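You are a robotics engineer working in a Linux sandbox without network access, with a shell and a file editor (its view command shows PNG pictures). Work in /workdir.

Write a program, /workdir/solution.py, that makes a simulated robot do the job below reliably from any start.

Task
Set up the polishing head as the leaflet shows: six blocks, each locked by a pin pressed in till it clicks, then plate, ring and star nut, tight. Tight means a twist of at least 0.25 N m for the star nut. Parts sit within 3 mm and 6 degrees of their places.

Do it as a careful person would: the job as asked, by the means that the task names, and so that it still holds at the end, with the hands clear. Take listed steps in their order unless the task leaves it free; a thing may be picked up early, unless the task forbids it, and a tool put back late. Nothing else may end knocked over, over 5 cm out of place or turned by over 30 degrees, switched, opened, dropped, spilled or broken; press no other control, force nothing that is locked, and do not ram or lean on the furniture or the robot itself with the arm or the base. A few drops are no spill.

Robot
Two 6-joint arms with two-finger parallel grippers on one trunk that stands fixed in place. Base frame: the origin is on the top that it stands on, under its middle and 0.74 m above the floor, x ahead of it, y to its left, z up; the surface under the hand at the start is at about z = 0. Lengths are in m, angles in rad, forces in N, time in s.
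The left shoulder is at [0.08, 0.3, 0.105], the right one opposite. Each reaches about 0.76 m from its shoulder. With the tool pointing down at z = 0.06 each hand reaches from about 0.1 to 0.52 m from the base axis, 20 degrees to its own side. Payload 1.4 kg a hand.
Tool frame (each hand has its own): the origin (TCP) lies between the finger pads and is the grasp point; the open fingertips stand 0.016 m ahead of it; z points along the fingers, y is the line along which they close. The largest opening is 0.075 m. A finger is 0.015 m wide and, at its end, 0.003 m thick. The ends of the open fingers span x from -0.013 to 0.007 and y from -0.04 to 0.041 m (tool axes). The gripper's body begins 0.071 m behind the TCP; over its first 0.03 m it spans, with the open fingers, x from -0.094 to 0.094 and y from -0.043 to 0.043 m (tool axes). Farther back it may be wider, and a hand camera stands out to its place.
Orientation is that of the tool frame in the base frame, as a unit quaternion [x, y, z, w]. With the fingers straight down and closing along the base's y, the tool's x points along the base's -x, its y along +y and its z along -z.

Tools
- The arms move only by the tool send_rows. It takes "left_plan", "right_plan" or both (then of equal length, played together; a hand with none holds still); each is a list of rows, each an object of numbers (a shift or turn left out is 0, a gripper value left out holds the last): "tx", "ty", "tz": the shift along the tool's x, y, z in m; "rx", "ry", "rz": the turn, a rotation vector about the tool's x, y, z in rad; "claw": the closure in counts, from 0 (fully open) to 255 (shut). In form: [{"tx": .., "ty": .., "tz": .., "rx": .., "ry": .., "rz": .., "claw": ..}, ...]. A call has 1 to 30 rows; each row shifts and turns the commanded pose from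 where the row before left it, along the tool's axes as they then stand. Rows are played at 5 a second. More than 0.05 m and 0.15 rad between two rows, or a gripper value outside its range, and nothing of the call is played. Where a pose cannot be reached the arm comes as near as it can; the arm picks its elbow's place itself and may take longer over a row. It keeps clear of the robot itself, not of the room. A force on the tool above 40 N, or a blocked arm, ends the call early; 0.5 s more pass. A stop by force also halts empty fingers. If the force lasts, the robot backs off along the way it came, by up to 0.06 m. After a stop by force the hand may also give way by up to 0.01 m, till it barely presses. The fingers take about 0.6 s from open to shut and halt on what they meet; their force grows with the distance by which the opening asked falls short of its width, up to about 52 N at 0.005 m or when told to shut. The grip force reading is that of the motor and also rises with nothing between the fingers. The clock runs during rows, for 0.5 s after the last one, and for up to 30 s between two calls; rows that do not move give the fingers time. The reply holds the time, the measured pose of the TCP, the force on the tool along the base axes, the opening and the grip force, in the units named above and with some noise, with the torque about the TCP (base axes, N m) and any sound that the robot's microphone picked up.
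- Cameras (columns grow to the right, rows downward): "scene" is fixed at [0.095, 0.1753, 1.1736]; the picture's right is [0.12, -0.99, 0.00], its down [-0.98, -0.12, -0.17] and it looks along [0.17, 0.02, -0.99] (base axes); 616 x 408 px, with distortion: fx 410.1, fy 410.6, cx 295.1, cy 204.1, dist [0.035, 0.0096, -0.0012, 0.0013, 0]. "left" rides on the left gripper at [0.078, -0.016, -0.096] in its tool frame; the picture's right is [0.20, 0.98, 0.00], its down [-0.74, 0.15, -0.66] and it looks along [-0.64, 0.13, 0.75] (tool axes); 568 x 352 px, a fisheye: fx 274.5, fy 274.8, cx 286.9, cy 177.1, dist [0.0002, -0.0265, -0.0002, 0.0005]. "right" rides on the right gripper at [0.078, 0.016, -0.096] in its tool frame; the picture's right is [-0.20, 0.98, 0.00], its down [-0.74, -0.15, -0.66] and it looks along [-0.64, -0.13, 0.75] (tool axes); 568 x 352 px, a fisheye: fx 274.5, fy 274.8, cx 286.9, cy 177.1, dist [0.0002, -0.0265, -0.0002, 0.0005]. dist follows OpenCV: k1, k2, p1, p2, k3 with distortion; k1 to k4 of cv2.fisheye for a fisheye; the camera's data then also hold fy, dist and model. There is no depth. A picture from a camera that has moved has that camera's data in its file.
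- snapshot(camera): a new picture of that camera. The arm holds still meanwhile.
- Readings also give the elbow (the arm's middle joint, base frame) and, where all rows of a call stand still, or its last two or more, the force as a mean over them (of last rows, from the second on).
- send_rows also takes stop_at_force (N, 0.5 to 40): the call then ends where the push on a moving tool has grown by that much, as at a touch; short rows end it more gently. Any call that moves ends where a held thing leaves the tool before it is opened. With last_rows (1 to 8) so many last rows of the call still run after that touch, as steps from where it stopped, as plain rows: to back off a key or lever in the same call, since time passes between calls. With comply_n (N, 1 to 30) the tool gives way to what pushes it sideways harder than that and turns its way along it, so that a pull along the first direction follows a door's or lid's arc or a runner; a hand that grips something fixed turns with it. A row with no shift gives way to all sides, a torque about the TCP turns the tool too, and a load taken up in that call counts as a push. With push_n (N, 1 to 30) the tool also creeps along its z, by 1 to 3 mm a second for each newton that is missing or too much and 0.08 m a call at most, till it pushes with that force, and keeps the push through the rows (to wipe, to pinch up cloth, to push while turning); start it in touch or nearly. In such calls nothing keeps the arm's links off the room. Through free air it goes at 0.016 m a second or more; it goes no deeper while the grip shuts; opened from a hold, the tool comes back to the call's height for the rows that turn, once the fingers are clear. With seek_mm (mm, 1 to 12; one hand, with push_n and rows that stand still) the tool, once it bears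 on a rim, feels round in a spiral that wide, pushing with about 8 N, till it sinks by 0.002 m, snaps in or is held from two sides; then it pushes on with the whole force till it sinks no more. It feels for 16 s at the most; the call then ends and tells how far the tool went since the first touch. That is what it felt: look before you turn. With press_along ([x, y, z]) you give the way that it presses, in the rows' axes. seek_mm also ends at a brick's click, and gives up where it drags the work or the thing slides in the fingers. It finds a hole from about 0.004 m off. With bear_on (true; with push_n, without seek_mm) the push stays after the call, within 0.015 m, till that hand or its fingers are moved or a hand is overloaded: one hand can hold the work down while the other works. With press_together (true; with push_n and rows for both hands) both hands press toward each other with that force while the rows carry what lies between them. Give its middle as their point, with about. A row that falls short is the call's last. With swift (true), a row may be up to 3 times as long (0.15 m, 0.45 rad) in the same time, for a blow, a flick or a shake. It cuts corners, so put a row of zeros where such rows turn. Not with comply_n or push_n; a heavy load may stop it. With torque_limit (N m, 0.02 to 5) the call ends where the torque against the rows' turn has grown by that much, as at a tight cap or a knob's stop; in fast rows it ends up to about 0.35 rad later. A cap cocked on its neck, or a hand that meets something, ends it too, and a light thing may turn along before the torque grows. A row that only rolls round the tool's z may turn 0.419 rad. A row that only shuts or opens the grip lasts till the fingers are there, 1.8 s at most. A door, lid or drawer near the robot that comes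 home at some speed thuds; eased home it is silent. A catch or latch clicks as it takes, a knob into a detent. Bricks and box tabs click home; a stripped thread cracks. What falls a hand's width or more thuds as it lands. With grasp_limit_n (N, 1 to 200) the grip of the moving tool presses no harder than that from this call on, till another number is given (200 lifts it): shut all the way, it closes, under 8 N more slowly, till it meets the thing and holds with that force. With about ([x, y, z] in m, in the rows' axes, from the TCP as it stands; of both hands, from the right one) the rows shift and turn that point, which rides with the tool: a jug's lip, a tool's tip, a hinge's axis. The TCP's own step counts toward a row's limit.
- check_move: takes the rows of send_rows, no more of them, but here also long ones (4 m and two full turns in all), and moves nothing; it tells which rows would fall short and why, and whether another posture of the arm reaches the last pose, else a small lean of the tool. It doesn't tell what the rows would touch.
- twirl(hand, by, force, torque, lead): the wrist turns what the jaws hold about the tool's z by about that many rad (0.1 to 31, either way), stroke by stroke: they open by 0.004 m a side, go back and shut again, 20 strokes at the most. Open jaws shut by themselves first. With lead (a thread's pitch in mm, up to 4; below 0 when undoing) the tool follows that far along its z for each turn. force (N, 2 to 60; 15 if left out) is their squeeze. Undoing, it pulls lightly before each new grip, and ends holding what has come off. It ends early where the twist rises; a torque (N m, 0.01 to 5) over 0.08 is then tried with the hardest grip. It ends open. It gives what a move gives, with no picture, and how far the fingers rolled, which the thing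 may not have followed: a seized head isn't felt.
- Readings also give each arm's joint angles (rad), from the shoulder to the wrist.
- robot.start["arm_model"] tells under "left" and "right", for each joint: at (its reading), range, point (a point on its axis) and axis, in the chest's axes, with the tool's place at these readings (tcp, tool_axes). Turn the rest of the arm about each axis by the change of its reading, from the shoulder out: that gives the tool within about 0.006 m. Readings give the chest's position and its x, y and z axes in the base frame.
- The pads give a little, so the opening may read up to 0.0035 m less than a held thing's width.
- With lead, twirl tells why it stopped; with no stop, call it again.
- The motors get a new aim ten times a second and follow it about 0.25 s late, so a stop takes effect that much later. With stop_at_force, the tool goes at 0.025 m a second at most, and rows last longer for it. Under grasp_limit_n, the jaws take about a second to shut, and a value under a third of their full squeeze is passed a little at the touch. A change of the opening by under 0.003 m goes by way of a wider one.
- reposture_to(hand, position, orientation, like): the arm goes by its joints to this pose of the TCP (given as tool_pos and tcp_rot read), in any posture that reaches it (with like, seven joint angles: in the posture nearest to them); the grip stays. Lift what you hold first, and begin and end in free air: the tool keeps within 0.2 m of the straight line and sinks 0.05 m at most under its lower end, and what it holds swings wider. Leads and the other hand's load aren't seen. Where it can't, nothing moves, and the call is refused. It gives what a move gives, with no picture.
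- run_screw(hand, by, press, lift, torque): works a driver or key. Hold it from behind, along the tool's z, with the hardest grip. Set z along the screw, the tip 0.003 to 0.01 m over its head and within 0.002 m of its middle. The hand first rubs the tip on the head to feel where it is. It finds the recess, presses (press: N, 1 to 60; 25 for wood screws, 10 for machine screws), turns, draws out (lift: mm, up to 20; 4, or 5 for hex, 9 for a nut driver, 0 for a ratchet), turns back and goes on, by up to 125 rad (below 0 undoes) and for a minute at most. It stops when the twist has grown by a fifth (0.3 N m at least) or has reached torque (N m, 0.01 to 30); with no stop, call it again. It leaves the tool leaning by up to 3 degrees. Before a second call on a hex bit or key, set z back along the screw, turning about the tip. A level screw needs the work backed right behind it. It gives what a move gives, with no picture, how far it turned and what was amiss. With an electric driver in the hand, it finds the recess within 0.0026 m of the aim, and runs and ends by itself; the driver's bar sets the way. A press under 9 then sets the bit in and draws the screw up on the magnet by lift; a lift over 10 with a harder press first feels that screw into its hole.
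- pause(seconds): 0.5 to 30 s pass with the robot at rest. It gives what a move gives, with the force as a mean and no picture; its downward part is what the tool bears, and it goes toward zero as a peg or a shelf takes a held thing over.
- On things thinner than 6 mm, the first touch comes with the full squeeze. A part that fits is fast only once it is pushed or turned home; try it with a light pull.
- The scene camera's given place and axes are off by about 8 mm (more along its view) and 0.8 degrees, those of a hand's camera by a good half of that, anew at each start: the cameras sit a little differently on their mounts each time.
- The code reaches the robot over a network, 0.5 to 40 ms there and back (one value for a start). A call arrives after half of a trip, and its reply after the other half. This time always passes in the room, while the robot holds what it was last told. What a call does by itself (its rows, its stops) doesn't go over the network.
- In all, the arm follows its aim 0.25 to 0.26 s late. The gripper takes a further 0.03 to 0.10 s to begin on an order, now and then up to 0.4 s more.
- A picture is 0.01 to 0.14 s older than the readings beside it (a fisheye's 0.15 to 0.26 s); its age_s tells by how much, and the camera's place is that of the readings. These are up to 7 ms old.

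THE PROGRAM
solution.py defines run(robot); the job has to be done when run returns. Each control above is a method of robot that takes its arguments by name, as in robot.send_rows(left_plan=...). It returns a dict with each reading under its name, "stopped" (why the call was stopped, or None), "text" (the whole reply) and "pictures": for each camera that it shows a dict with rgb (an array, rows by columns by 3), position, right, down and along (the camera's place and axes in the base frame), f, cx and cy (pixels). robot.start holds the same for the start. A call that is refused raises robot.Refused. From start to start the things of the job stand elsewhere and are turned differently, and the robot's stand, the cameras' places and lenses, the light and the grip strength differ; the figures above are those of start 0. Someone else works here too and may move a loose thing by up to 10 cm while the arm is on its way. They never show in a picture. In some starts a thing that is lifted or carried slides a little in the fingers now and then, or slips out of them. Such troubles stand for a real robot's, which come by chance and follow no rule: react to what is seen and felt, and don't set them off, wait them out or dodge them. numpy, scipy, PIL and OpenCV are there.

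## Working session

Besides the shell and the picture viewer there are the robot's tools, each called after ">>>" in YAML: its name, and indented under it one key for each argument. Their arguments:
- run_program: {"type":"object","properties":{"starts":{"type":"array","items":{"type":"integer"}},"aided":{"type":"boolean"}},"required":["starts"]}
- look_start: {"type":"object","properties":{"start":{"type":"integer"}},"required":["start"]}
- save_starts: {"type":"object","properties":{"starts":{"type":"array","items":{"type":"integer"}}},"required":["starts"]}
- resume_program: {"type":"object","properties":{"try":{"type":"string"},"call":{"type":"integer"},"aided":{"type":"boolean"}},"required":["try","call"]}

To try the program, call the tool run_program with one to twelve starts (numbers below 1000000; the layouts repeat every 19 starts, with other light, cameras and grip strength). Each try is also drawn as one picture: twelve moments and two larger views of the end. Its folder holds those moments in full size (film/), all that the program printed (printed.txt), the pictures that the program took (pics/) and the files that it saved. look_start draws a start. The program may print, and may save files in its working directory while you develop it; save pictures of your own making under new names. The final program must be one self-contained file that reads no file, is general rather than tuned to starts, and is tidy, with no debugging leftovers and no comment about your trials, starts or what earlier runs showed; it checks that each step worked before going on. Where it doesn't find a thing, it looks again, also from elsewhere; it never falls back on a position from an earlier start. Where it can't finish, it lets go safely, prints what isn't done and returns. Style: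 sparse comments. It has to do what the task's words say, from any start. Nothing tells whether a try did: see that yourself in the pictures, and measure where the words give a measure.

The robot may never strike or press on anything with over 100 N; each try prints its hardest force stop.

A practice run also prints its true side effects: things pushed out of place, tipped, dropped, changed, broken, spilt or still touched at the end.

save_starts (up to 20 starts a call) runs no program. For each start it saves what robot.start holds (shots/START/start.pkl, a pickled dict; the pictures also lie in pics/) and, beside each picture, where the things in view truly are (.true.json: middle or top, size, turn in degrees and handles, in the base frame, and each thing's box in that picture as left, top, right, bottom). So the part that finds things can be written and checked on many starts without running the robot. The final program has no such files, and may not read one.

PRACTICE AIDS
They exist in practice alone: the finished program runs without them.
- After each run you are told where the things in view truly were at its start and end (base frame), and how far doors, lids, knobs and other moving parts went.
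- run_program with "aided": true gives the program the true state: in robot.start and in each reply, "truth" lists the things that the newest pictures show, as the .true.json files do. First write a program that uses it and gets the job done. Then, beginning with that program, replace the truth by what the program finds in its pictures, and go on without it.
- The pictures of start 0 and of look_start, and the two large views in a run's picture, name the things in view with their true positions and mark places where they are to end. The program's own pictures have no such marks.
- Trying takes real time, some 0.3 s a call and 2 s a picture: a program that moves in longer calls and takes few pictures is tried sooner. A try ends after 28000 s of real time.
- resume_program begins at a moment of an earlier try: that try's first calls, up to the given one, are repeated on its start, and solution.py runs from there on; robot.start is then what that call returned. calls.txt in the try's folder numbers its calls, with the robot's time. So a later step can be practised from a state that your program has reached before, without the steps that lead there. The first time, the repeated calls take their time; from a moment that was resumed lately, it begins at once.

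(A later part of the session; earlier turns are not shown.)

View /workdir/v/a.png

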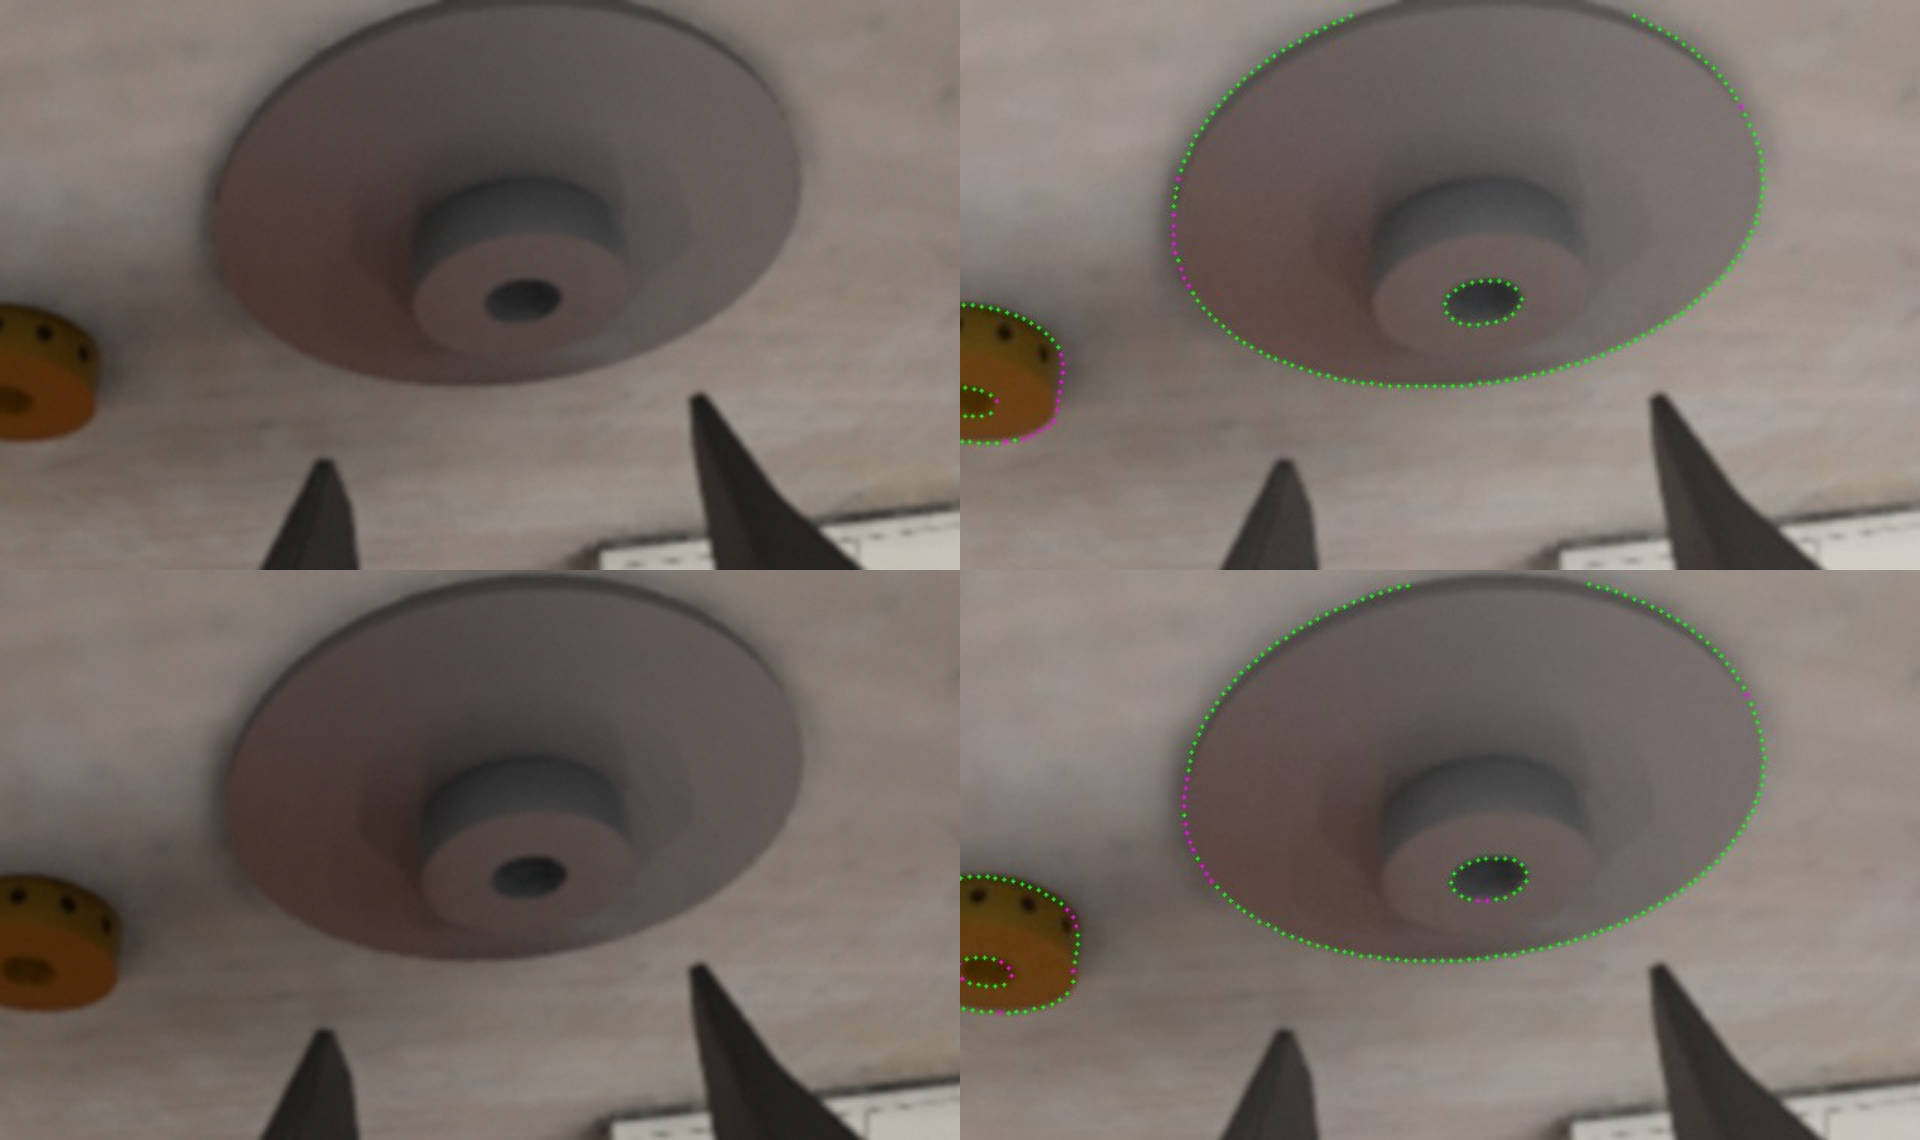

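```bash
cd /workdir && ls && wc -l src/*.py dev/*.py && cat build.py
```

```text
build.py
dev
pics
runs
shots
solution.py
src
start0
v
   165 src/a_geometry.py
   202 src/b_vision.py
    97 src/c_shapes.py
    76 src/d_estimate.py
   192 src/e_arm.py
   113 src/f_scene.py
   226 src/g_plan.py
   111 src/i_job.py
    53 dev/ba2.py
    25 dev/ba3.py
    24 dev/ba4.py
    35 dev/ba5.py
    45 dev/ba6.py
    40 dev/base0.py
    56 dev/common.py
    19 dev/e1.py
    45 dev/e2.py
    32 dev/e3.py
    57 dev/e4.py
    55 dev/harness.py
    77 dev/headba.py
    27 dev/k1.py
     6 dev/k2.py
    35 dev/k3.py
    15 dev/k4.py
    12 dev/k5.py
    32 dev/kin0.py
    56 dev/lib.py
    72 dev/lib0.py
    10 dev/mont.py
    22 dev/plansim.py
    13 dev/r1.py
    50 dev/shapes.py
    19 dev/t.py
    39 dev/vis0.py
    66 dev/x1.py
     8 dev/x10.py
    21 dev/x2.py
     7 dev/x3.py
    16 dev/x4.py
    40 dev/x5.py
    19 dev/x6.py
     6 dev/x7.py
    11 dev/x8.py
    10 dev/x9.py
  2357 total
import sys, glob
src = ''.join(open(f).read().rstrip('\n') + '\n\n\n' for f in sorted(glob.glob('/workdir/src/[a-z]_*.py')))
src = ''.join(l for l in src.splitlines(True) if '#DEV' not in l or (len(sys.argv) > 1 and 'self.last' not in l)).rstrip('\n') + '\n'
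if len(sys.argv) > 1:
    resume = None
    if len(sys.argv) > 2: resume = (glob.glob(f'/workdir/runs/{sys.argv[2]}*')[0] + f'/state_{sys.argv[3]}.pkl', int(sys.argv[3]))
    src += f'\nRESUME = {resume!r}\n' + open('/workdir/dev/harness.py').read() + open('/workdir/dev/common.py').read() + open(f'/workdir/dev/{sys.argv[1]}.py').read()
compile(src, 's', 'exec'); open('/workdir/solution.py', 'w').write(src); print(len(src.splitlines()), 'lines')
```

```bash
cd /workdir && cat src/a_geometry.py src/b_vision.py src/c_shapes.py
```

```text
"""Sets up the polishing head: six blocks, six lock pins, clamp plate, water ring and star nut."""
import functools
import itertools
import time
from types import SimpleNamespace

import cv2
import numpy as np
from scipy.optimize import least_squares, linear_sum_assignment
from scipy.spatial import ConvexHull
from scipy.spatial.transform import Rotation

MM = 0.001
DEG = np.pi / 180
UP = np.array([0.0, 0.0, 1.0])
DOWN = np.diag([-1.0, 1.0, -1.0])


# ---------------------------------------------------------------- poses

def rx(a):
    c, s = np.cos(a), np.sin(a)
    return np.array([[1, 0, 0], [0, c, -s], [0, s, c]])


def ry(a):
    c, s = np.cos(a), np.sin(a)
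    return np.array([[c, 0, s], [0, 1, 0], [-s, 0, c]])


def rz(a):
    c, s = np.cos(a), np.sin(a)
    return np.array([[c, -s, 0], [s, c, 0], [0, 0, 1]])


def rot(v):
    return cv2.Rodrigues(np.array(v, float))[0]


def rotvec(R):
    s = np.array([R[2, 1] - R[1, 2], R[0, 2] - R[2, 0], R[1, 0] - R[0, 1]]) / 2
    sine, cosine = np.linalg.norm(s), (np.trace(R) - 1) / 2
    if cosine < -0.9:
        return Rotation.from_matrix(R).as_rotvec()
    return s * (np.arctan2(sine, cosine) / sine if sine > 1e-12 else 1.0)


def frame(R, p):
    T = np.eye(4)
    T[:3, :3], T[:3, 3] = R, p
    return T


def shift(x=0.0, y=0.0, z=0.0):
    return frame(np.eye(3), [x, y, z])


def upright(p, yaw=0.0):
    return frame(rz(yaw), p)


def inv(T):
    return frame(T[:3, :3].T, -T[:3, :3].T @ T[:3, 3])


def apply(T, X):
    return np.asarray(X) @ T[:3, :3].T + T[:3, 3]


def twist(x):
    return frame(rot(x[3:]), x[:3])


def untwist(T):
    return np.r_[T[:3, 3], rotvec(T[:3, :3])]


def adjoint(T):
    R, A = T[:3, :3], np.zeros((6, 6))
    A[:3, :3], A[3:, 3:], A[:3, 3:] = R, R, np.cross(T[:3, 3], R.T).T
    return A


def between(A, B, share):
    return frame(A[:3, :3] @ rot(share * rotvec(A[:3, :3].T @ B[:3, :3])), A[:3, 3] + share * (B[:3, 3] - A[:3, 3]))


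def unit(v):
    return v / (np.linalg.norm(v, axis=-1, keepdims=True) + 1e-12)


def wrap(a, period=2 * np.pi):
    return (a + period / 2) % period - period / 2


def yaw_of(T):
    return np.arctan2(T[1, 0] - T[0, 1], T[0, 0] + T[1, 1])


def lean_of(T):
    return np.arccos(np.clip(T[2, 2], -1, 1))


def apart(A, B):
    return np.linalg.norm(A[:2, 3] - B[:2, 3])


def tool(p, yaw, tilt=0.0, roll=0.0):
    """Tool pose with the fingers down, the camera looking along yaw and the fingers swung ahead by tilt."""
    return frame(rz(yaw) @ rx(roll) @ ry(-tilt) @ DOWN, p)


# ---------------------------------------------------------------- arm kinematics

SIDE = {'left': 1.0, 'right': -1.0}
UPPER_ARM, FOREARM, WRIST_DROP, ELBOW_BEND = 0.264, 0.2522, 0.074, 0.2403
WRIST_TO_TCP = np.array([0.044, 0.0, 0.1662])
LOW = np.array([-2.58, -1.53, 0.035, -1.535, -1.535, -2.059])
HIGH = np.array([2.58, 2.05, 3.05, 1.535, 1.535, 2.059])


def arm_base(hand):
    return np.array([0.06, 0.3 * SIDE[hand], 0.105])


def chain(q, hand):
    """Shoulder, elbow, forearm end, wrist centre and the tool pose."""
    A = rz(q[0])
    shoulder = arm_base(hand) + 0.02 * A[:, 0]
    elbow = shoulder + UPPER_ARM * A @ ry(q[1])[:, 2]
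    end = elbow + FOREARM * A @ ry(q[1] + q[2] - ELBOW_BEND)[:, 2]
    A = A @ ry(q[1] + q[2] + q[3] - np.pi)
    wrist = end - WRIST_DROP * A[:, 2]
    R = A @ rx(q[4]) @ rz(q[5]) @ DOWN
    return shoulder, elbow, end, wrist, frame(R, wrist + R @ WRIST_TO_TCP)


def fk(q, hand):
    return chain(q, hand)[4]


def joint_twists(q, hand):
    """How the tool moves in its own frame for each joint's turn."""
    back = inv(fk(q, hand))
    return np.array([untwist(back @ fk(q + step, hand)) for step in 1e-5 * np.eye(6)]).T / 1e-5


def ik(T, hand):
    R = T[:3, :3]
    w = T[:3, 3] - R @ WRIST_TO_TCP - arm_base(hand)
    pan = np.arctan2(w[1], w[0])
    M = rz(-pan) @ R @ DOWN
    pitch = np.arctan2(M[0, 2], M[2, 2])
    x = np.hypot(w[0], w[1]) - 0.02 + WRIST_DROP * np.sin(pitch)
    z = w[2] + WRIST_DROP * np.cos(pitch)
    c = (x * x + z * z - UPPER_ARM ** 2 - FOREARM ** 2) / (2 * UPPER_ARM * FOREARM)
    if abs(c) > 1:
        return None
    bend = np.arccos(c)
    lift = np.arctan2(x, z) - np.arctan2(FOREARM * np.sin(bend), UPPER_ARM + FOREARM * c)
    elbow = bend + ELBOW_BEND
    return np.array([pan, lift, elbow, pitch + np.pi - lift - elbow,
                     -np.arcsin(np.clip(M[1, 2], -1, 1)), np.arctan2(M[1, 0], M[1, 1])])


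# ---------------------------------------------------------------- pictures

# Weights on red, green and blue that are high inside a surface of that finish and low around it.
FINISH = {
    'blue': (-1.0, 0.0, 1.0), 'steel': (1.0, 0.0, -1.0), 'red': (1.0, -0.8, -0.2), 'yellow': (0.5, 0.4, -0.9),
    'black': (-0.33, -0.34, -0.33), 'any': (0.0, 0.0, 0.0),
}


class View:
    """One picture with its lens; points are given in the camera's frame."""

    def __init__(self, picture):
        self.rgb = np.asarray(picture['rgb'], np.float32)[..., :3]
        self.h, self.w = self.rgb.shape[:2]
        U, _, V = np.linalg.svd(np.c_[picture['right'], picture['down'], picture['along']])
        self.given = frame(U @ V, picture['position'])
        self.f = np.array([picture['f'], picture.get('fy', picture['f'])], float)
        self.c = np.array([picture['cx'], picture['cy']], float)
        self.k = np.r_[np.asarray(picture.get('dist', ()), float), np.zeros(5)]
        self.fisheye = picture.get('model') == 'fisheye'

    def project(self, X):
        k = self.k
        if self.fisheye:
            r = np.hypot(X[:, 0], X[:, 1]) + 1e-12
            t = np.arctan2(r, X[:, 2])
            u = t * t
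            return X[:, :2] * (t * (1 + u * (k[0] + u * (k[1] + u * (k[2] + u * k[3])))) / r)[:, None] * self.f + self.c
        x, y = (X[:, :2] / np.maximum(X[:, 2:], 0.02)).T
        u = x * x + y * y
        g = 1 + u * (k[0] + u * (k[1] + u * k[4]))
        return np.c_[x * g + 2 * k[2] * x * y + k[3] * (u + 2 * x * x),
                     y * g + 2 * k[3] * x * y + k[2] * (u + 2 * y * y)] * self.f + self.c

    def rays(self, uv):
        uv = np.asarray(uv, float).reshape(-1, 2)
        m, k = (uv - self.c) / self.f, self.k
        if self.fisheye:
            d = np.linalg.norm(m, axis=1) + 1e-12
            t = d
            for _ in range(8):
                u = t * t
                t = d / (1 + u * (k[0] + u * (k[1] + u * (k[2] + u * k[3]))))
            return np.c_[m * (np.sin(t) / d)[:, None], np.cos(t)]
        X = np.c_[m, np.ones(len(m))]
        for _ in range(6):
            X[:, :2] += (uv - self.project(X)) / self.f
        return unit(X)

    def shows(self, X, border=4):
        uv = self.project(X)
        inside = (uv > border).all(1) & (uv < [self.w - 1 - border, self.h - 1 - border]).all(1)
        return inside & (unit(X)[:, 2] > 0.5)

    def colours(self, uv):
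        flat = uv.reshape(-1, uv.shape[-2], 2).astype(np.float32)
        out = cv2.remap(self.rgb, flat[..., 0], flat[..., 1], cv2.INTER_CUBIC, borderMode=cv2.BORDER_REPLICATE)
        return out.reshape(uv.shape[:-1] + (3,))

    def find_edges(self, uv, normal, weights, reach):
        """Offset along each normal to where the weighted colour falls most steeply, and that fall."""
        s = np.arange(-reach - 1.5, reach + 1.51, 0.5)
        along = np.c_[-normal[:, 1], normal[:, 0]][:, None]
        at = uv[:, None] + s[None, :, None] * normal[:, None]
        profile = sum(self.colours(at + k * along) for k in (-1, 0, 1)) / 3
        change, s = profile[:, :-3] - profile[:, 3:], (s[:-3] + s[3:]) / 2
        fall = np.where(weights.any(1)[:, None], np.einsum('ijk,ik->ij', change, weights), np.linalg.norm(change, axis=2))
        a, b, c = fall[:, :-2], fall[:, 1:-1], fall[:, 2:]
        merit = b * ((b >= a) & (b > c)) * np.exp(-0.5 * (s[1:-1] / (reach + 0.5)) ** 2)
        k, i = np.arange(len(uv)), merit.argmax(1)
        a, b, c = a[k, i], b[k, i], c[k, i]
        return s[i + 1] + np.clip(0.25 * (a - c) / np.minimum(a - 2 * b + c, -1e-6), -0.25, 0.25), b * (merit[k, i] > 0)


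class Piece:
    """A convex solid. Its outline is matched where it lies at or above the height `above`."""

    def __init__(self, points, finish=None, above=-1.0, hole=False):
        self.points, self.finish, self.above, self.hole = np.asarray(points, float), finish, above, hole
        self.planes = np.unique(ConvexHull(self.points).equations.round(7), axis=0)
        self.centre = (self.points.min(0) + self.points.max(0)) / 2
        self.radius = np.linalg.norm(self.points - self.centre, axis=1).max()

    def outline(self, eye, spacing):
        """Points on the outline seen from the eye, with their tangents and outward directions."""
        n = self.planes[np.argmax(self.planes[:, :3] @ eye + self.planes[:, 3]), :3]
        d = self.points - eye
        a = unit(np.cross(n, [0.36, 0.48, 0.8]))
        flat = d / np.maximum(-d @ n, 1e-4)[:, None] @ np.c_[a, np.cross(n, a)]
        i = cv2.convexHull(((flat - flat.mean(0)) * 1000).astype(np.float32), returnPoints=False)[:, 0]
        j = np.roll(i, -1)
        arc = np.linalg.norm(unit(d[j]) - unit(d[i]), axis=1) + 1e-9
        ends = np.cumsum(arc)
        s = np.arange(spacing / 2, ends[-1], spacing)
        k = np.searchsorted(ends, s)
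        left = (ends[k] - s) / arc[k]
        out = unit(np.cross(d[i], d[j]))
        out *= -np.sign(out @ (self.points.mean(0) - eye))[:, None]
        corners = ends[(out * np.roll(out, -1, 0)).sum(1) < 0.75]
        smooth = (abs(wrap(s[:, None] - corners, ends[-1])) > 0.006).all(1)
        X = self.points[i[k]] * left[:, None] + self.points[j[k]] * (1 - left[:, None])
        keep = smooth & (X[:, 2] >= self.above - 1e-6)
        self.last = (i[k][keep], j[k][keep], left[keep])  #DEV
        return X[keep], unit(self.points[j[k]] - self.points[i[k]])[keep], out[k][keep]

    def entry(self, eye, directions):
        """Distance from the eye at which each ray enters the solid, infinite for a miss."""
        to = self.centre - eye
        along = directions @ to
        near = np.flatnonzero((to @ to - along ** 2 < self.radius ** 2) & (along > -self.radius))
        t = np.full(len(directions), np.inf)
        if len(near):
            slope = directions[near] @ self.planes[:, :3].T
            hit = -(self.planes[:, :3] @ eye + self.planes[:, 3]) / np.where(abs(slope) < 1e-9, 1e-9, slope)
            enter = np.where(slope < 0, hit, 0).max(1)
            t[near] = np.where(enter < np.where(slope >= 0, hit, np.inf).min(1), enter, np.inf)
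        return t

    def gap(self, X):
        """Lower bound of the distance from points to the solid, negative inside."""
        return (X @ self.planes[:, :3].T + self.planes[:, 3]).max(1)


def placed(pieces, T):
    return [(piece, T) for piece in pieces]


def edge_samples(view, T, pieces, scene, spacing=3.0, clearance=2.5):
    """Outline points of the pieces at pose T that are in view and hidden by nothing in the scene."""
    eye = inv(T)[:3, 3]
    shown = [piece for piece in pieces if piece.finish and not (piece.hole and eye[2] < piece.centre[2] + 0.02)]
    parts = [piece.outline(eye, spacing / view.f[0]) for piece in shown]
    X, tangent, out = (np.vstack(column) for column in zip(*parts))
    owner = np.concatenate([np.full(len(part[0]), k) for k, part in enumerate(parts)])
    Y = apply(T, X)
    ok = view.shows(Y)
    index = np.flatnonzero(ok)
    X, Y, tangent, out, owner = X[ok], Y[ok], tangent[ok] @ T[:3, :3].T, out[ok] @ T[:3, :3].T, owner[ok]
    n, depth = len(X), np.linalg.norm(Y, axis=1)
    rays = np.vstack([unit(unit(Y) + k * clearance / view.f[0] * out) for k in (-1, 1)])
    finish = np.array([piece.finish for piece in shown])[owner]
    hole = np.array([piece.hole for piece in shown])[owner]
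    ok = np.ones(n, bool)
    for piece, P in placed(pieces, T) + scene:
        if piece.hole:
            continue
        t = piece.entry(inv(P)[:3, 3], rays @ P[:3, :3])
        other = owner != (shown.index(piece) if P is T and piece in shown else -1)
        front = np.minimum(t[:n], t[n:]) < depth * (1 - 0.02 * hole) - 2.5 * MM
        blends = (finish == piece.finish) | ((finish == 'steel') & (piece.finish != 'blue'))
        ok &= ~(other & (front | (blends & np.isfinite(t[n:]) & ~hole)))
    Y, tangent, out = Y[ok], tangent[ok], out[ok]
    uv = view.project(Y)
    step = unit(view.project(Y + 1e-4 * tangent) - uv)
    normal = np.c_[-step[:, 1], step[:, 0]]
    normal *= np.sign((normal * (view.project(Y + 1e-4 * out) - uv)).sum(1))[:, None]
    return SimpleNamespace(X=X[ok], uv=uv, normal=normal, tangent=tangent, out=out, finish=finish[ok], hole=hole[ok],
                           index=index[ok], shown=shown)


def match_edges(view, samples, reach, least=7.0):
    """Model points that found an edge, and the planes through the camera on which these edges lie."""
    if len(samples.X) == 0:
        return np.zeros(0, bool), np.zeros((0, 3))
    weights = np.array([FINISH[name] for name in samples.finish])
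    offset, fall = view.find_edges(samples.uv, samples.normal, weights, reach)
    planes = unit(np.cross(view.rays(samples.uv + offset[:, None] * samples.normal), samples.tangent))
    planes *= np.sign((planes * samples.out).sum(1))[:, None]
    return fall > least, planes


def fit_pose(view, pieces, T0, spread, scene=(), reaches=(6, 3, 2), start=None):
    """Pose in the camera's frame that lays the outlines on the picture's edges.

    spread: what the guess T0 may be off by, as six deviations or a covariance in the thing's own frame."""
    spread = np.asarray(spread, float)
    W = np.diag(spread ** -2.0) if spread.ndim == 1 else np.linalg.inv(spread)
    T = T0 if start is None else start
    fit = SimpleNamespace(T=T, share=0.0, count=0, seen=0, info=np.zeros((6, 6)), strain=0.0)
    for reach in reaches:
        samples = edge_samples(view, T, pieces, list(scene), 3.0 if reach < 8 else 5.0)
        found, planes = match_edges(view, samples, reach)
        if found.sum() < 8:
            return fit
        X, planes, scale = samples.X[found], planes[found], max(0.45, reach / 3.5)
        for step in range(5):
            Y = apply(T, X)
            gain = view.f[0] / np.linalg.norm(Y, axis=1)
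            r = (planes * Y).sum(1) * gain
            local = planes @ T[:3, :3]
            J = np.c_[local, np.cross(X, local)] * gain[:, None]
            soft = scale * (2 if step < 2 else 1)
            w = 0.25 / scale ** 2 / (1 + (r / soft) ** 2) ** 1.5
            info = J.T @ (J * w[:, None])
            T = T @ twist(-np.linalg.solve(info + W, J.T @ (w * r) + W @ untwist(inv(T0) @ T)))
    good = abs(r) < 0.9
    off = untwist(inv(T0) @ T)
    return SimpleNamespace(T=T, share=good.sum() / len(found), count=int(good.sum()), seen=len(found), info=info,
                           strain=float(np.sqrt(off @ W @ off)), samples=samples, found=found, planes=planes, r=r)


# ---------------------------------------------------------------- shapes (given in mm)

DISC_TOP, DISC_RADIUS, SLOT_RADIUS, SOCKET_RADIUS = 31.5 * MM, 143 * MM, 82 * MM, 129.74 * MM
SOCKET_TOP, STUD_TOP, PEG_LENGTH = 11.26 * MM, 47.3 * MM, 9.07 * MM


def turned(profile, sides=32, at=(0, 0)):
    a = np.arange(sides) * 2 * np.pi / sides
    return np.vstack([np.c_[at[0] + r * np.cos(a), at[1] + r * np.sin(a), np.full(sides, z)] for r, z in profile]) * MM


def wedge(x0, w0, x1, w1, z0, z1):
    return np.array([[x, s * w, z] for x, w in ((x0, w0), (x1, w1)) for s in (-1, 1) for z in (z0, z1)]) * MM


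def bore(radius, z, at=(0, 0)):
    return Piece(turned([(radius, z - 0.01), (radius, z)], 24, at), 'black', hole=True)


def head_pieces():
    pieces = [Piece(turned([(143, -10), (143, 0)], 120), 'blue', 0),
              Piece(turned([(43.33, 0), (43.33, 7.41)], 60), 'steel', 7.41 * MM),
              Piece(turned([(5.9, 0), (5.9, 47.3)], 12))]
    for k in range(6):
        A = upright([0, 0, 0], k * np.pi / 3)
        at = 129.74 * A[:2, 0]
        pieces += [Piece(turned([(9.02, 0), (9.02, 11.26)], 32, at), 'steel', SOCKET_TOP), bore(4.0, 11.26, at)]
        for side in (-1, 1):
            rail = [[x, side * y + w, z] for x, y in ((52.17, 21.18), (117.88, 27.23)) for w in (-1.78, 1.78) for z in (0, 8.76)]
            pieces.append(Piece(apply(A, np.array(rail) * MM), 'steel', 8.76 * MM))
    return pieces


def nut_pieces():
    lobes = [Piece(turned([(4.6, 0), (4.6, 15.3), (3.9, 16)], 20, 16.5 * rz(k * np.pi / 3)[:2, 0]), 'black') for k in range(6)]
    return [Piece(turned([(16.1, 0), (16.1, 16)], 48), 'black')] + lobes


SHAPES = {
    'head': head_pieces(),
    'block': [Piece(wedge(-38, 17.78, 38, 24.67, 0, 10.24), 'black'), Piece(wedge(-27.7, 18.1, 27.7, 21.1, 10.24, 57.25), 'red')],
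    'pin': [Piece(turned([(3.5, 0), (3.5, 9.07)], 12)), Piece(turned([(13.5, 9.07), (13.5, 11.67), (8.93, 14)]), 'yellow'),
            Piece(turned([(8.93, 14), (8.9, 30.7), (8.06, 32.66), (6.1, 33.5)]), 'yellow')],
    'plate': [Piece(turned([(51, 0), (51, 3.5)], 64), 'any'), Piece(turned([(18, 3.5), (18, 16)])), bore(6.45, 16)],
    'ring': [Piece(turned([(20, 0), (20, 10.8)], 48), 'yellow'), bore(6.5, 10.8)],
    'nut': nut_pieces(),
}

# One finger, level by level from its tip: z, back edge, inner face and outer face. Its front edge is straight.
FINGER = [(13.4, -3.5, -0.65, 1.95), (6.5, -12.1, -0.25, 3.3), (-3.8, -22.2, 0.35, 4.3), (-41, -55.4, 2.5, 19.75), (-71, -94, 2.5, 32)]


def finger_levels(width, side):
    return np.array([[[x, side * (width / MM / 2 + y), z] for x, y in
                      ((6.3 + z / 64, inner), (6.3 + z / 64, outer), (back, 0.4 * inner + 0.6 * outer), (back, inner))]
                     for z, back, inner, outer in FINGER]) * MM


@functools.cache
def finger_pieces(width):
    pieces = [Piece(wedge(-94, 60, 8, 60, -101, -60))]
    for side in (-1, 1):
        levels = finger_levels(width, side)
        pieces += [Piece(np.vstack(levels[k:k + 2]), 'black', -39 * MM) for k in range(len(levels) - 1)]
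    return pieces


def box_points(low, high, spacing):
    axes = [np.linspace(a, b, int((b - a) / spacing) + 2) for a, b in zip(low, high)]
    X = np.array(list(itertools.product(*axes)))
    return X[((X == low) | (X == high)).any(1)] * MM


@functools.cache
def hand_points(hand, width):
    """Points all over the fingers, the gripper's body, its camera and the wrist, in the tool's frame."""
    points = [box_points((-94, -45, -101), (8, 45, -65), 18), box_points((-80, -36, -260), (-8, 36, -101), 40),
              box_points((60, -17, -130), (96, 17, -78), 16) - [0, 16 * MM * SIDE[hand], 0]]
    for side in (-1, 1):
        levels = finger_levels(width, side)
        levels[0, :, 2] = 15 * MM
        for low, high in zip(levels, levels[1:]):
            for share in np.linspace(0, 1, int((low[0, 2] - high[0, 2]) / (5 * MM)) + 1, endpoint=False):
                ring = low + share * (high - low)
                points.append(np.linspace(ring[1], ring[2], int((ring[1, 0] - ring[2, 0]) / (10 * MM)) + 2))
                points.append(ring[[0, 3]])
    return np.vstack(points)


@functools.cache
def load_points(kind):
    points = []
    for piece in SHAPES[kind]:
        corners = piece.points[::1 if len(piece.points) < 10 else 3]
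        pairs = itertools.combinations(corners, 2) if len(corners) == 8 else []
        points += [corners] + [np.linspace(a, b, 8) for a, b in pairs]
    return np.vstack(points)
```

```bash
cd /workdir && cat src/d_estimate.py src/e_arm.py src/f_scene.py
```

```text
# ---------------------------------------------------------------- what is known, and how well

def spread(sideways, height, lean, yaw):
    """Six deviations of a pose from mm and degrees."""
    return np.array([sideways * MM, sideways * MM, height * MM, lean * DEG, lean * DEG, yaw * DEG])


class Estimate:
    """One Kalman filter over the errors of the arms, the cameras and the things."""

    def __init__(self):
        self.P, self.nodes = np.zeros((0, 0)), []

    def add(self, node, deviations):
        node.estimate, node.span = self, slice(len(self.P), len(self.P) + len(deviations))
        self.P = np.pad(self.P, (0, len(deviations)))
        self.nodes.append(node)
        self.loosen(node.span, deviations)

    def loosen(self, span, deviations, keep=1.0):
        """Keeps that share of these errors and adds new ones."""
        self.P[span] *= keep
        self.P[:, span] *= keep
        self.P[span, span] += np.diag(np.square(deviations))

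    def update(self, H, info, pull, certain=True):
        PH = self.P @ H.T
        gain = PH @ np.linalg.inv(np.eye(len(H)) + info @ H @ PH)
        step = gain @ pull
        if certain:
            self.P -= gain @ info @ PH.T
            self.P = (self.P + self.P.T) / 2
        for node in self.nodes:
            node.nudge(step[node.span])


class Body:
    """Something whose pose is estimated, lying on the table or riding on a parent."""

    def __init__(self, estimate, T, deviations, parent=None, kind=None):
        self.T, self.parent, self.kind = T, parent, kind
        estimate.add(self, deviations)

    @property
    def pose(self):
        return self.T if self.parent is None else self.parent.pose @ self.T

    @property
    def pieces(self):
        return finger_pieces(round(self.parent.width, 4)) if self.kind == 'fingers' else SHAPES[self.kind]

    def carried(self):
        if self.parent is None:
            return np.zeros((6, len(self.estimate.P)))
        return adjoint(inv(self.T)) @ self.parent.jacobian()

    def jacobian(self):
        J = self.carried()
        J[:, self.span] += np.eye(6)
        return J

    def nudge(self, step):
        self.T = self.T @ twist(step)

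    def loosen(self, deviations):
        self.estimate.loosen(self.span, deviations)

    def put(self, T, deviations, parent=None):
        self.T, self.parent = T, parent
        self.estimate.loosen(self.span, deviations, keep=0.0)

    def attach(self, parent):
        pose, J, A = self.pose, self.jacobian(), np.eye(len(self.estimate.P))
        self.T, self.parent = pose if parent is None else inv(parent.pose) @ pose, parent
        A[self.span] = J - self.carried()
        self.estimate.P = A @ self.estimate.P @ A.T
# ---------------------------------------------------------------- the arms

OPEN = 0.075
FRICTION = np.array([[-0.35, -1.1, -1.2, -0.75, -0.55, -0.55], [0.35, 0.85, 0.75, 0.75, 0.55, 0.55]]) * DEG
BACKLASH = np.array([0.12, 0.1, 0.1, 0.08, 0.08, 0.06]) * DEG
WEIGHT = {'block': 1.5, 'plate': 1.5}
STIFFNESS = np.array([80.0, 80.0, 80.0, 10.0, 10.0, 10.0])
GEAR_GIVE = 0.06
LOCAL_ERROR, LOCAL_RANGE = 0.25 * DEG, 40 * DEG


class Trouble(Exception):
    """A step could not be done as planned."""


class Arm:
    """Moves in the joints' own readings. The true joints differ by offsets, sag and a local error, all estimated."""

    def __init__(self, robot, estimate, hand):
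        self.robot, self.hand = robot, hand
        self.errors = np.r_[np.zeros(6), np.zeros(4), np.zeros(6)]
        estimate.add(self, np.r_[np.full(6, 2.2 * DEG), np.full(4, 0.03), np.full(6, LOCAL_ERROR)])
        self.q, self.snapped = None, False
        self.read(robot.start)
        self.command, self.bearing, self.friction, self.held = self.q, np.zeros(6), FRICTION.copy(), None
        reading = frame(Rotation.from_quat(robot.start[hand + '_tcp_rot']).as_matrix(), robot.start[hand + '_tool_pos'])
        mount = inv(reading) @ View(robot.start['pictures'][hand]).given
        self.camera = Body(estimate, mount, spread(4, 4, 0.4, 0.4), self)
        self.fingers = Body(estimate, np.eye(4), np.zeros(6), self, 'fingers')

    def read(self, reply):
        a, s = reply[self.hand + '_joint angles'], SIDE[self.hand]
        q = np.array([-s * a[0], a[1], a[3], a[4], s * (a[5] - np.pi / 2), s * a[6]])
        if self.q is not None:
            keep = np.exp(-np.linalg.norm(q - self.q) / LOCAL_RANGE)
            self.errors[10:] *= keep
            self.estimate.loosen(slice(self.span.stop - 6, self.span.stop), np.full(6, LOCAL_ERROR * np.sqrt(1 - keep ** 2)), keep)
        self.q, self.reply = q, reply
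        self.width = reply[self.hand + '_grip_width']
        self.force = np.array(reply.get(self.hand + '_mean force', reply[self.hand + '_ft_force']))

    def error_terms(self, q):
        forearm, pitch = q[1] + q[2] - ELBOW_BEND, q[1] + q[2] + q[3] - np.pi
        sag = np.zeros((6, 4))
        sag[1:5] = np.diag([(np.sin(q[1]) + np.sin(forearm) - 1) / 2, np.sin(forearm) - 1, np.sin(pitch), np.sin(q[4])])
        return np.c_[np.eye(6), sag, np.eye(6)]

    def true_joints(self, q):
        return q + self.error_terms(q) @ self.errors

    def slack(self, q, lag):
        """What the gears give under the torque that lag and gravity put on them."""
        q = self.true_joints(q)
        gravity = np.array([0, -0.055, -0.05, 0.185 * np.sin(q[1:4].sum() - np.pi), 0.113 * np.sin(q[4]), 0])
        return GEAR_GIVE * lag + BACKLASH * (np.tanh((lag + gravity) / (0.15 * DEG)) + [0, 1, 1, 0, 0, 0])

    @property
    def links(self):
        return self.q - self.slack(self.q, self.command - self.q)

    @property
    def pose(self):
        return fk(self.true_joints(self.links), self.hand)

    def jacobian(self):
        J = np.zeros((6, len(self.estimate.P)))
        J[:, self.span] = joint_twists(self.true_joints(self.q), self.hand) @ self.error_terms(self.q)
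        return J

    def nudge(self, step):
        self.errors += step

    def joints_for(self, T):
        """The joint readings at which the tool truly has this pose, or None."""
        q = ik(T, self.hand)
        return None if q is None else q - self.error_terms(q) @ self.errors

    def outline(self, width=None):
        """Points all over the hand and what it holds."""
        points = hand_points(self.hand, round(width or self.width, 3))
        return np.vstack([points, apply(self.held.T, load_points(self.held.kind))]) if self.held else points

    def call(self, name, **arguments):
        reply = getattr(self.robot, name)(**arguments)
        self.read(reply)
        self.snapped |= any('heard' in line and ('snap' in line or 'click' in line) for line in reply['text'].splitlines())
        return reply

    def rows(self, commands):
        rows, last = [], fk(self.command, self.hand)
        for q in commands:
            T = fk(q, self.hand)
            step = untwist(inv(last) @ T)
            n = int(max(np.linalg.norm(step[:3]) / 0.048, np.linalg.norm(step[3:]) / 0.145)) + 1
            poses = [between(last, T, k / n) for k in range(n + 1)]
            rows += [dict(zip(('tx', 'ty', 'tz', 'rx', 'ry', 'rz'), untwist(inv(A) @ B).tolist())) for A, B in zip(poses, poses[1:])]
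            last = T
        return rows

    def play(self, commands, check=False):
        rows = self.rows(commands)
        self.command = commands[-1]
        for first in range(0, len(rows), 30):
            plan = {self.hand + '_plan': rows[first:first + 30]}
            if check and 'fall short' in self.robot.check_move(**plan)['text']:
                self.resume()
                raise Trouble(f'the {self.hand} arm cannot go that way')
            reply = self.call('send_rows', **plan)
            if reply['stopped'] or 'out of reach' in reply['text']:
                self.resume()
                raise Trouble(f'the {self.hand} arm was stopped')
        return reply

    def resume(self):
        """Sets the command, unknown after a stop, to where the arm is."""
        T = fk(self.q, self.hand)
        self.command, self.bearing = self.q, np.zeros(6)
        self.call('reposture_to', hand=self.hand, position=T[:3, 3].tolist(), like=list(self.reply[self.hand + '_joint angles']),
                  orientation=Rotation.from_matrix(T[:3, :3]).as_quat().tolist())

    def follow(self, path, push=None, rest=3, check=False):
        """Plays a joint path with commands that run ahead by what friction holds back.

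        push: the further lead that exerts a force at the end. Without it the way is free and the friction is learned."""
        start, last = self.q, self.links
        lead, commands, run = self.command - self.q - self.bearing, [], np.zeros(6)
        bearing = np.zeros(6) if push is None else push.copy()
        if self.held:
            bearing += self.bear(WEIGHT.get(self.held.kind, 0.2) * UP, self.held.T[:3, 3], path[-1])
        for q, extra in zip(path, np.linspace(self.bearing, bearing, len(path) + 1)[1:]):
            lead = np.clip(lead + 10 * (q - last), *self.friction)
            run = np.where(run * (q - last) >= 0, run, 0) + q - last
            commands.append(np.clip(q + lead + extra + self.slack(q, lead + extra), LOW + 0.004, HIGH - 0.004))
            last = q
        self.bearing = bearing
        reply = self.play(commands + commands[-1:] * rest, check)
        if push is None and rest > 1:
            side = np.array([[-1], [1]])
            slid = (side * run > 0.25 * DEG) & (abs(self.q - start) > 0.15 * DEG)
            self.friction += 0.4 * slid * (self.command - self.q - bearing - self.friction)
            self.friction = FRICTION * np.clip(self.friction / FRICTION, 0.3, 2.0)
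        return reply

    def bear(self, force, point, q=None):
        """The lead of the command at which a point of the tool exerts this force."""
        return self.motion(point, q)[:3].T @ force / STIFFNESS

    def line(self, T, step=0.012, start=None):
        start = self.pose if start is None else start
        size = untwist(inv(start) @ T)
        n = int(max(np.linalg.norm(size[:3]) / step, np.linalg.norm(size[3:]) / (5 * step))) + 1
        path = [self.joints_for(between(start, T, k / n)) for k in range(1, n + 1)]
        if any(q is None for q in path):
            raise Trouble(f'the {self.hand} arm cannot reach that far')
        return path

    def glide(self, T, step=0.012, push=None, rest=3):
        return self.follow(self.line(T, step), push, rest)

    def miss(self, T, point=np.zeros(3)):
        """What is left to go for a point of the tool, and the turn that is left, in the base frame."""
        pose = self.pose
        return np.r_[apply(T, point) - apply(pose, point), rotvec(T[:3, :3] @ pose[:3, :3].T)]

    def motion(self, point, q=None):
        """How a point of the tool shifts and turns in the base frame for each joint's turn."""
        q = self.true_joints(self.q if q is None else q)
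        return np.kron(np.eye(2), fk(q, self.hand)[:3, :3]) @ adjoint(shift(*-point)) @ joint_twists(q, self.hand)

    def settle(self, T, tolerance, point=np.zeros(3), tries=4):
        """Works off what friction left. Shoulder and elbow move by jerks, so the wrist does the fine part."""
        for _ in range(tries):
            miss = self.miss(T, point)
            if np.linalg.norm(miss / tolerance) < 1.3:
                return True
            A, b = self.motion(point) / tolerance[:, None], miss / tolerance
            for free in ([0, 3, 4, 5], [0, 1, 3, 4, 5], [0, 1, 2, 3, 4, 5]):
                step = np.zeros(6)
                step[free] = np.linalg.solve(A[:, free].T @ A[:, free] + np.eye(len(free)) / (1.5 * DEG) ** 2, A[:, free].T @ b)
                if np.linalg.norm(A @ step - b) < 0.8:
                    break
            self.follow([self.links + step])
        return np.linalg.norm(self.miss(T, point) / tolerance) < 1.3

    def press(self, force, **options):
        """Lets the robot push straight down by itself, then takes the command over again."""
        along = self.pose[:3, :3].T @ -UP
        self.call('send_rows', **{self.hand + '_plan': [{}] * 8}, push_n=force, press_along=along.tolist(), **options)
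        self.resume()

    def claw(self, width):
        self.call('send_rows', **{self.hand + '_plan': [{'claw': round(255 * (1 - np.clip(width / OPEN, 0, 1)))}, {}]})
# ---------------------------------------------------------------- keeping track of the things

ON_TABLE = {'head': spread(10, 1, 0.15, 6), 'block': spread(10, 0.3, 0.2, 12), 'pin': spread(10, 0.3, 0.5, 0),
            'plate': spread(10, 0.3, 0.2, 0), 'ring': spread(10, 0.3, 0.2, 0), 'nut': spread(10, 0.3, 0.2, 15)}
EDGE_BIAS = 0.15


@functools.cache
def bounds(kind):
    points = np.vstack([piece.points for piece in SHAPES[kind]])
    centre = (points.min(0) + points.max(0)) / 2
    return centre, np.linalg.norm(points - centre, axis=1).max()


class Scene:
    def __init__(self, robot):
        self.robot, self.estimate = robot, Estimate()
        self.arms = {hand: Arm(robot, self.estimate, hand) for hand in SIDE}
        self.things, self.head = [], None

    def add(self, kind, T):
        thing = Body(self.estimate, T, ON_TABLE[kind], kind=kind)
        thing.place, thing.done = None, False
        self.things.append(thing)
        if kind == 'head':
            self.head = thing
        return thing

    def in_front(self, camera, thing, Z):
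        """Pieces of other things that may hide this one or lie right behind it."""
        back, pieces = inv(camera.pose), []
        centre, radius = bounds(thing.kind) if thing.kind in SHAPES else (np.zeros(3), 0.0)
        centre = apply(Z, centre)
        for other in self.things if radius else []:
            P = back @ other.pose
            middle, size = bounds(other.kind)
            middle = apply(P, middle)
            angle = np.arccos(np.clip(unit(middle) @ unit(centre), -1, 1))
            if other is not thing and angle < 1.3 * (size / np.linalg.norm(middle) + radius / np.linalg.norm(centre)):
                pieces += placed(other.pieces, P)
        if camera.parent and radius:
            pieces += placed(camera.parent.fingers.pieces, inv(camera.T))
        return pieces

    def fit(self, view, camera, thing, start=None):
        """Fits a thing's outline near where it is expected, or near a start pose in the camera's frame."""
        Z = inv(camera.pose) @ thing.pose
        H = thing.jacobian() - adjoint(inv(Z)) @ camera.jacobian()
        S = H @ self.estimate.P @ H.T + np.diag(spread(0.1, 0.1, 0.05, 0.05) ** 2)
        radius = bounds(thing.kind)[1] if thing.kind in SHAPES else 0.04
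        scale = view.f[0] / np.linalg.norm(Z[:3, 3])
        blur = scale * np.sqrt(np.trace(S[:3, :3]) + radius ** 2 * np.trace(S[3:, 3:]) / 2)
        reach = np.clip(1.5 * blur, 3.5, max(3.5, min(0.55 * radius * scale, 36))) if start is None else 5
        reaches = [int(r + 0.5) for r in np.geomspace(reach, 2, int(np.log(reach / 2) / 0.45) + 2)]
        pieces, others = thing.pieces, self.in_front(camera, thing, Z if start is None else start)
        if thing.kind == 'head' and reach > 13:
            start = fit_pose(view, pieces[:2], Z, S, others, [r for r in reaches if r > 9], start).T
            reaches = [12, 8, 5, 3, 2]
        fit = fit_pose(view, pieces, Z, S, others, reaches, start)
        ray = unit(inv(Z)[:3, 3])
        noise = np.diag(spread(0.1, 0.1, 0.1, 0.1) ** 2 * (25 if thing.kind == 'fingers' else 1))
        noise[:3, :3] += (EDGE_BIAS / scale) ** 2 * (np.eye(3) + np.outer(ray, ray) * (view.f[0] / scale / radius) ** 2)
        soften = np.linalg.inv(np.eye(6) + fit.info @ noise)
        fit.update = H, soften @ fit.info, soften @ (fit.info + np.linalg.inv(S)) @ untwist(inv(Z) @ fit.T)
        fit.moved = np.linalg.norm(rotvec(Z[:3, :3].T @ fit.T[:3, :3])) > 2 * DEG and thing.kind == 'head'
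        fit.good = fit.count >= 14 and fit.share > (0.45 if thing.kind == 'head' else 0.6) and fit.strain < 6
        return fit

    def measure(self, view, camera, thing, start=None):
        fit = self.fit(view, camera, thing, start)
        if fit.good and fit.moved:
            self.estimate.update(*fit.update, certain=False)
            fit = self.fit(view, camera, thing)
        if fit.good:
            self.estimate.update(*fit.update)
        return fit

    def picture(self, name):
        return View(self.robot.snapshot(camera=name)['pictures'][name])

    def look(self, arm, view=None):
        """Takes a picture with the hand's camera and refits all that it shows; returns each thing's fit."""
        view = view or self.picture(arm.hand)
        if arm.width > 0.05 and not arm.held and np.trace(self.estimate.P[arm.camera.span, arm.camera.span][:3, :3]) > MM ** 2:
            self.measure(view, arm.camera, arm.fingers)
        self.head.loosen(spread(0.1, 0, 0, 0.05))
        if arm.held:
            arm.held.loosen(spread(0.3, 0.3, 0.5, 0.5))
        back, fits = inv(arm.camera.pose), {}
        for thing in sorted(self.things, key=lambda t: (t is not self.head, np.linalg.norm(apply(back, t.pose[:3, 3])))):
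            centre, radius = bounds(thing.kind)
            centre = apply(back @ thing.pose, centre)
            if np.linalg.norm(centre) < min(0.6, 22 * radius) and unit(centre)[2] > 0.55 - radius / np.linalg.norm(centre):
                fits[thing] = self.measure(view, arm.camera, thing)
        return fits

    def clearance(self, points, skip=(), far=0.03):
        """Least distance from these points to the things, up to `far`."""
        least = far
        for thing in self.things:
            if thing in skip:
                continue
            centre, radius = bounds(thing.kind)
            T = thing.pose
            X = points[np.linalg.norm(points - apply(T, centre), axis=1) < radius + least]
            if not len(X):
                continue
            X = apply(inv(T), X)
            for piece in thing.pieces:
                near = X[(X[:, 2] < piece.points[:, 2].max() + least) & (np.linalg.norm(X - piece.centre, axis=1) < piece.radius + least)]
                if len(near) and not piece.hole:
                    least = min(least, piece.gap(near).min())
        return least
```

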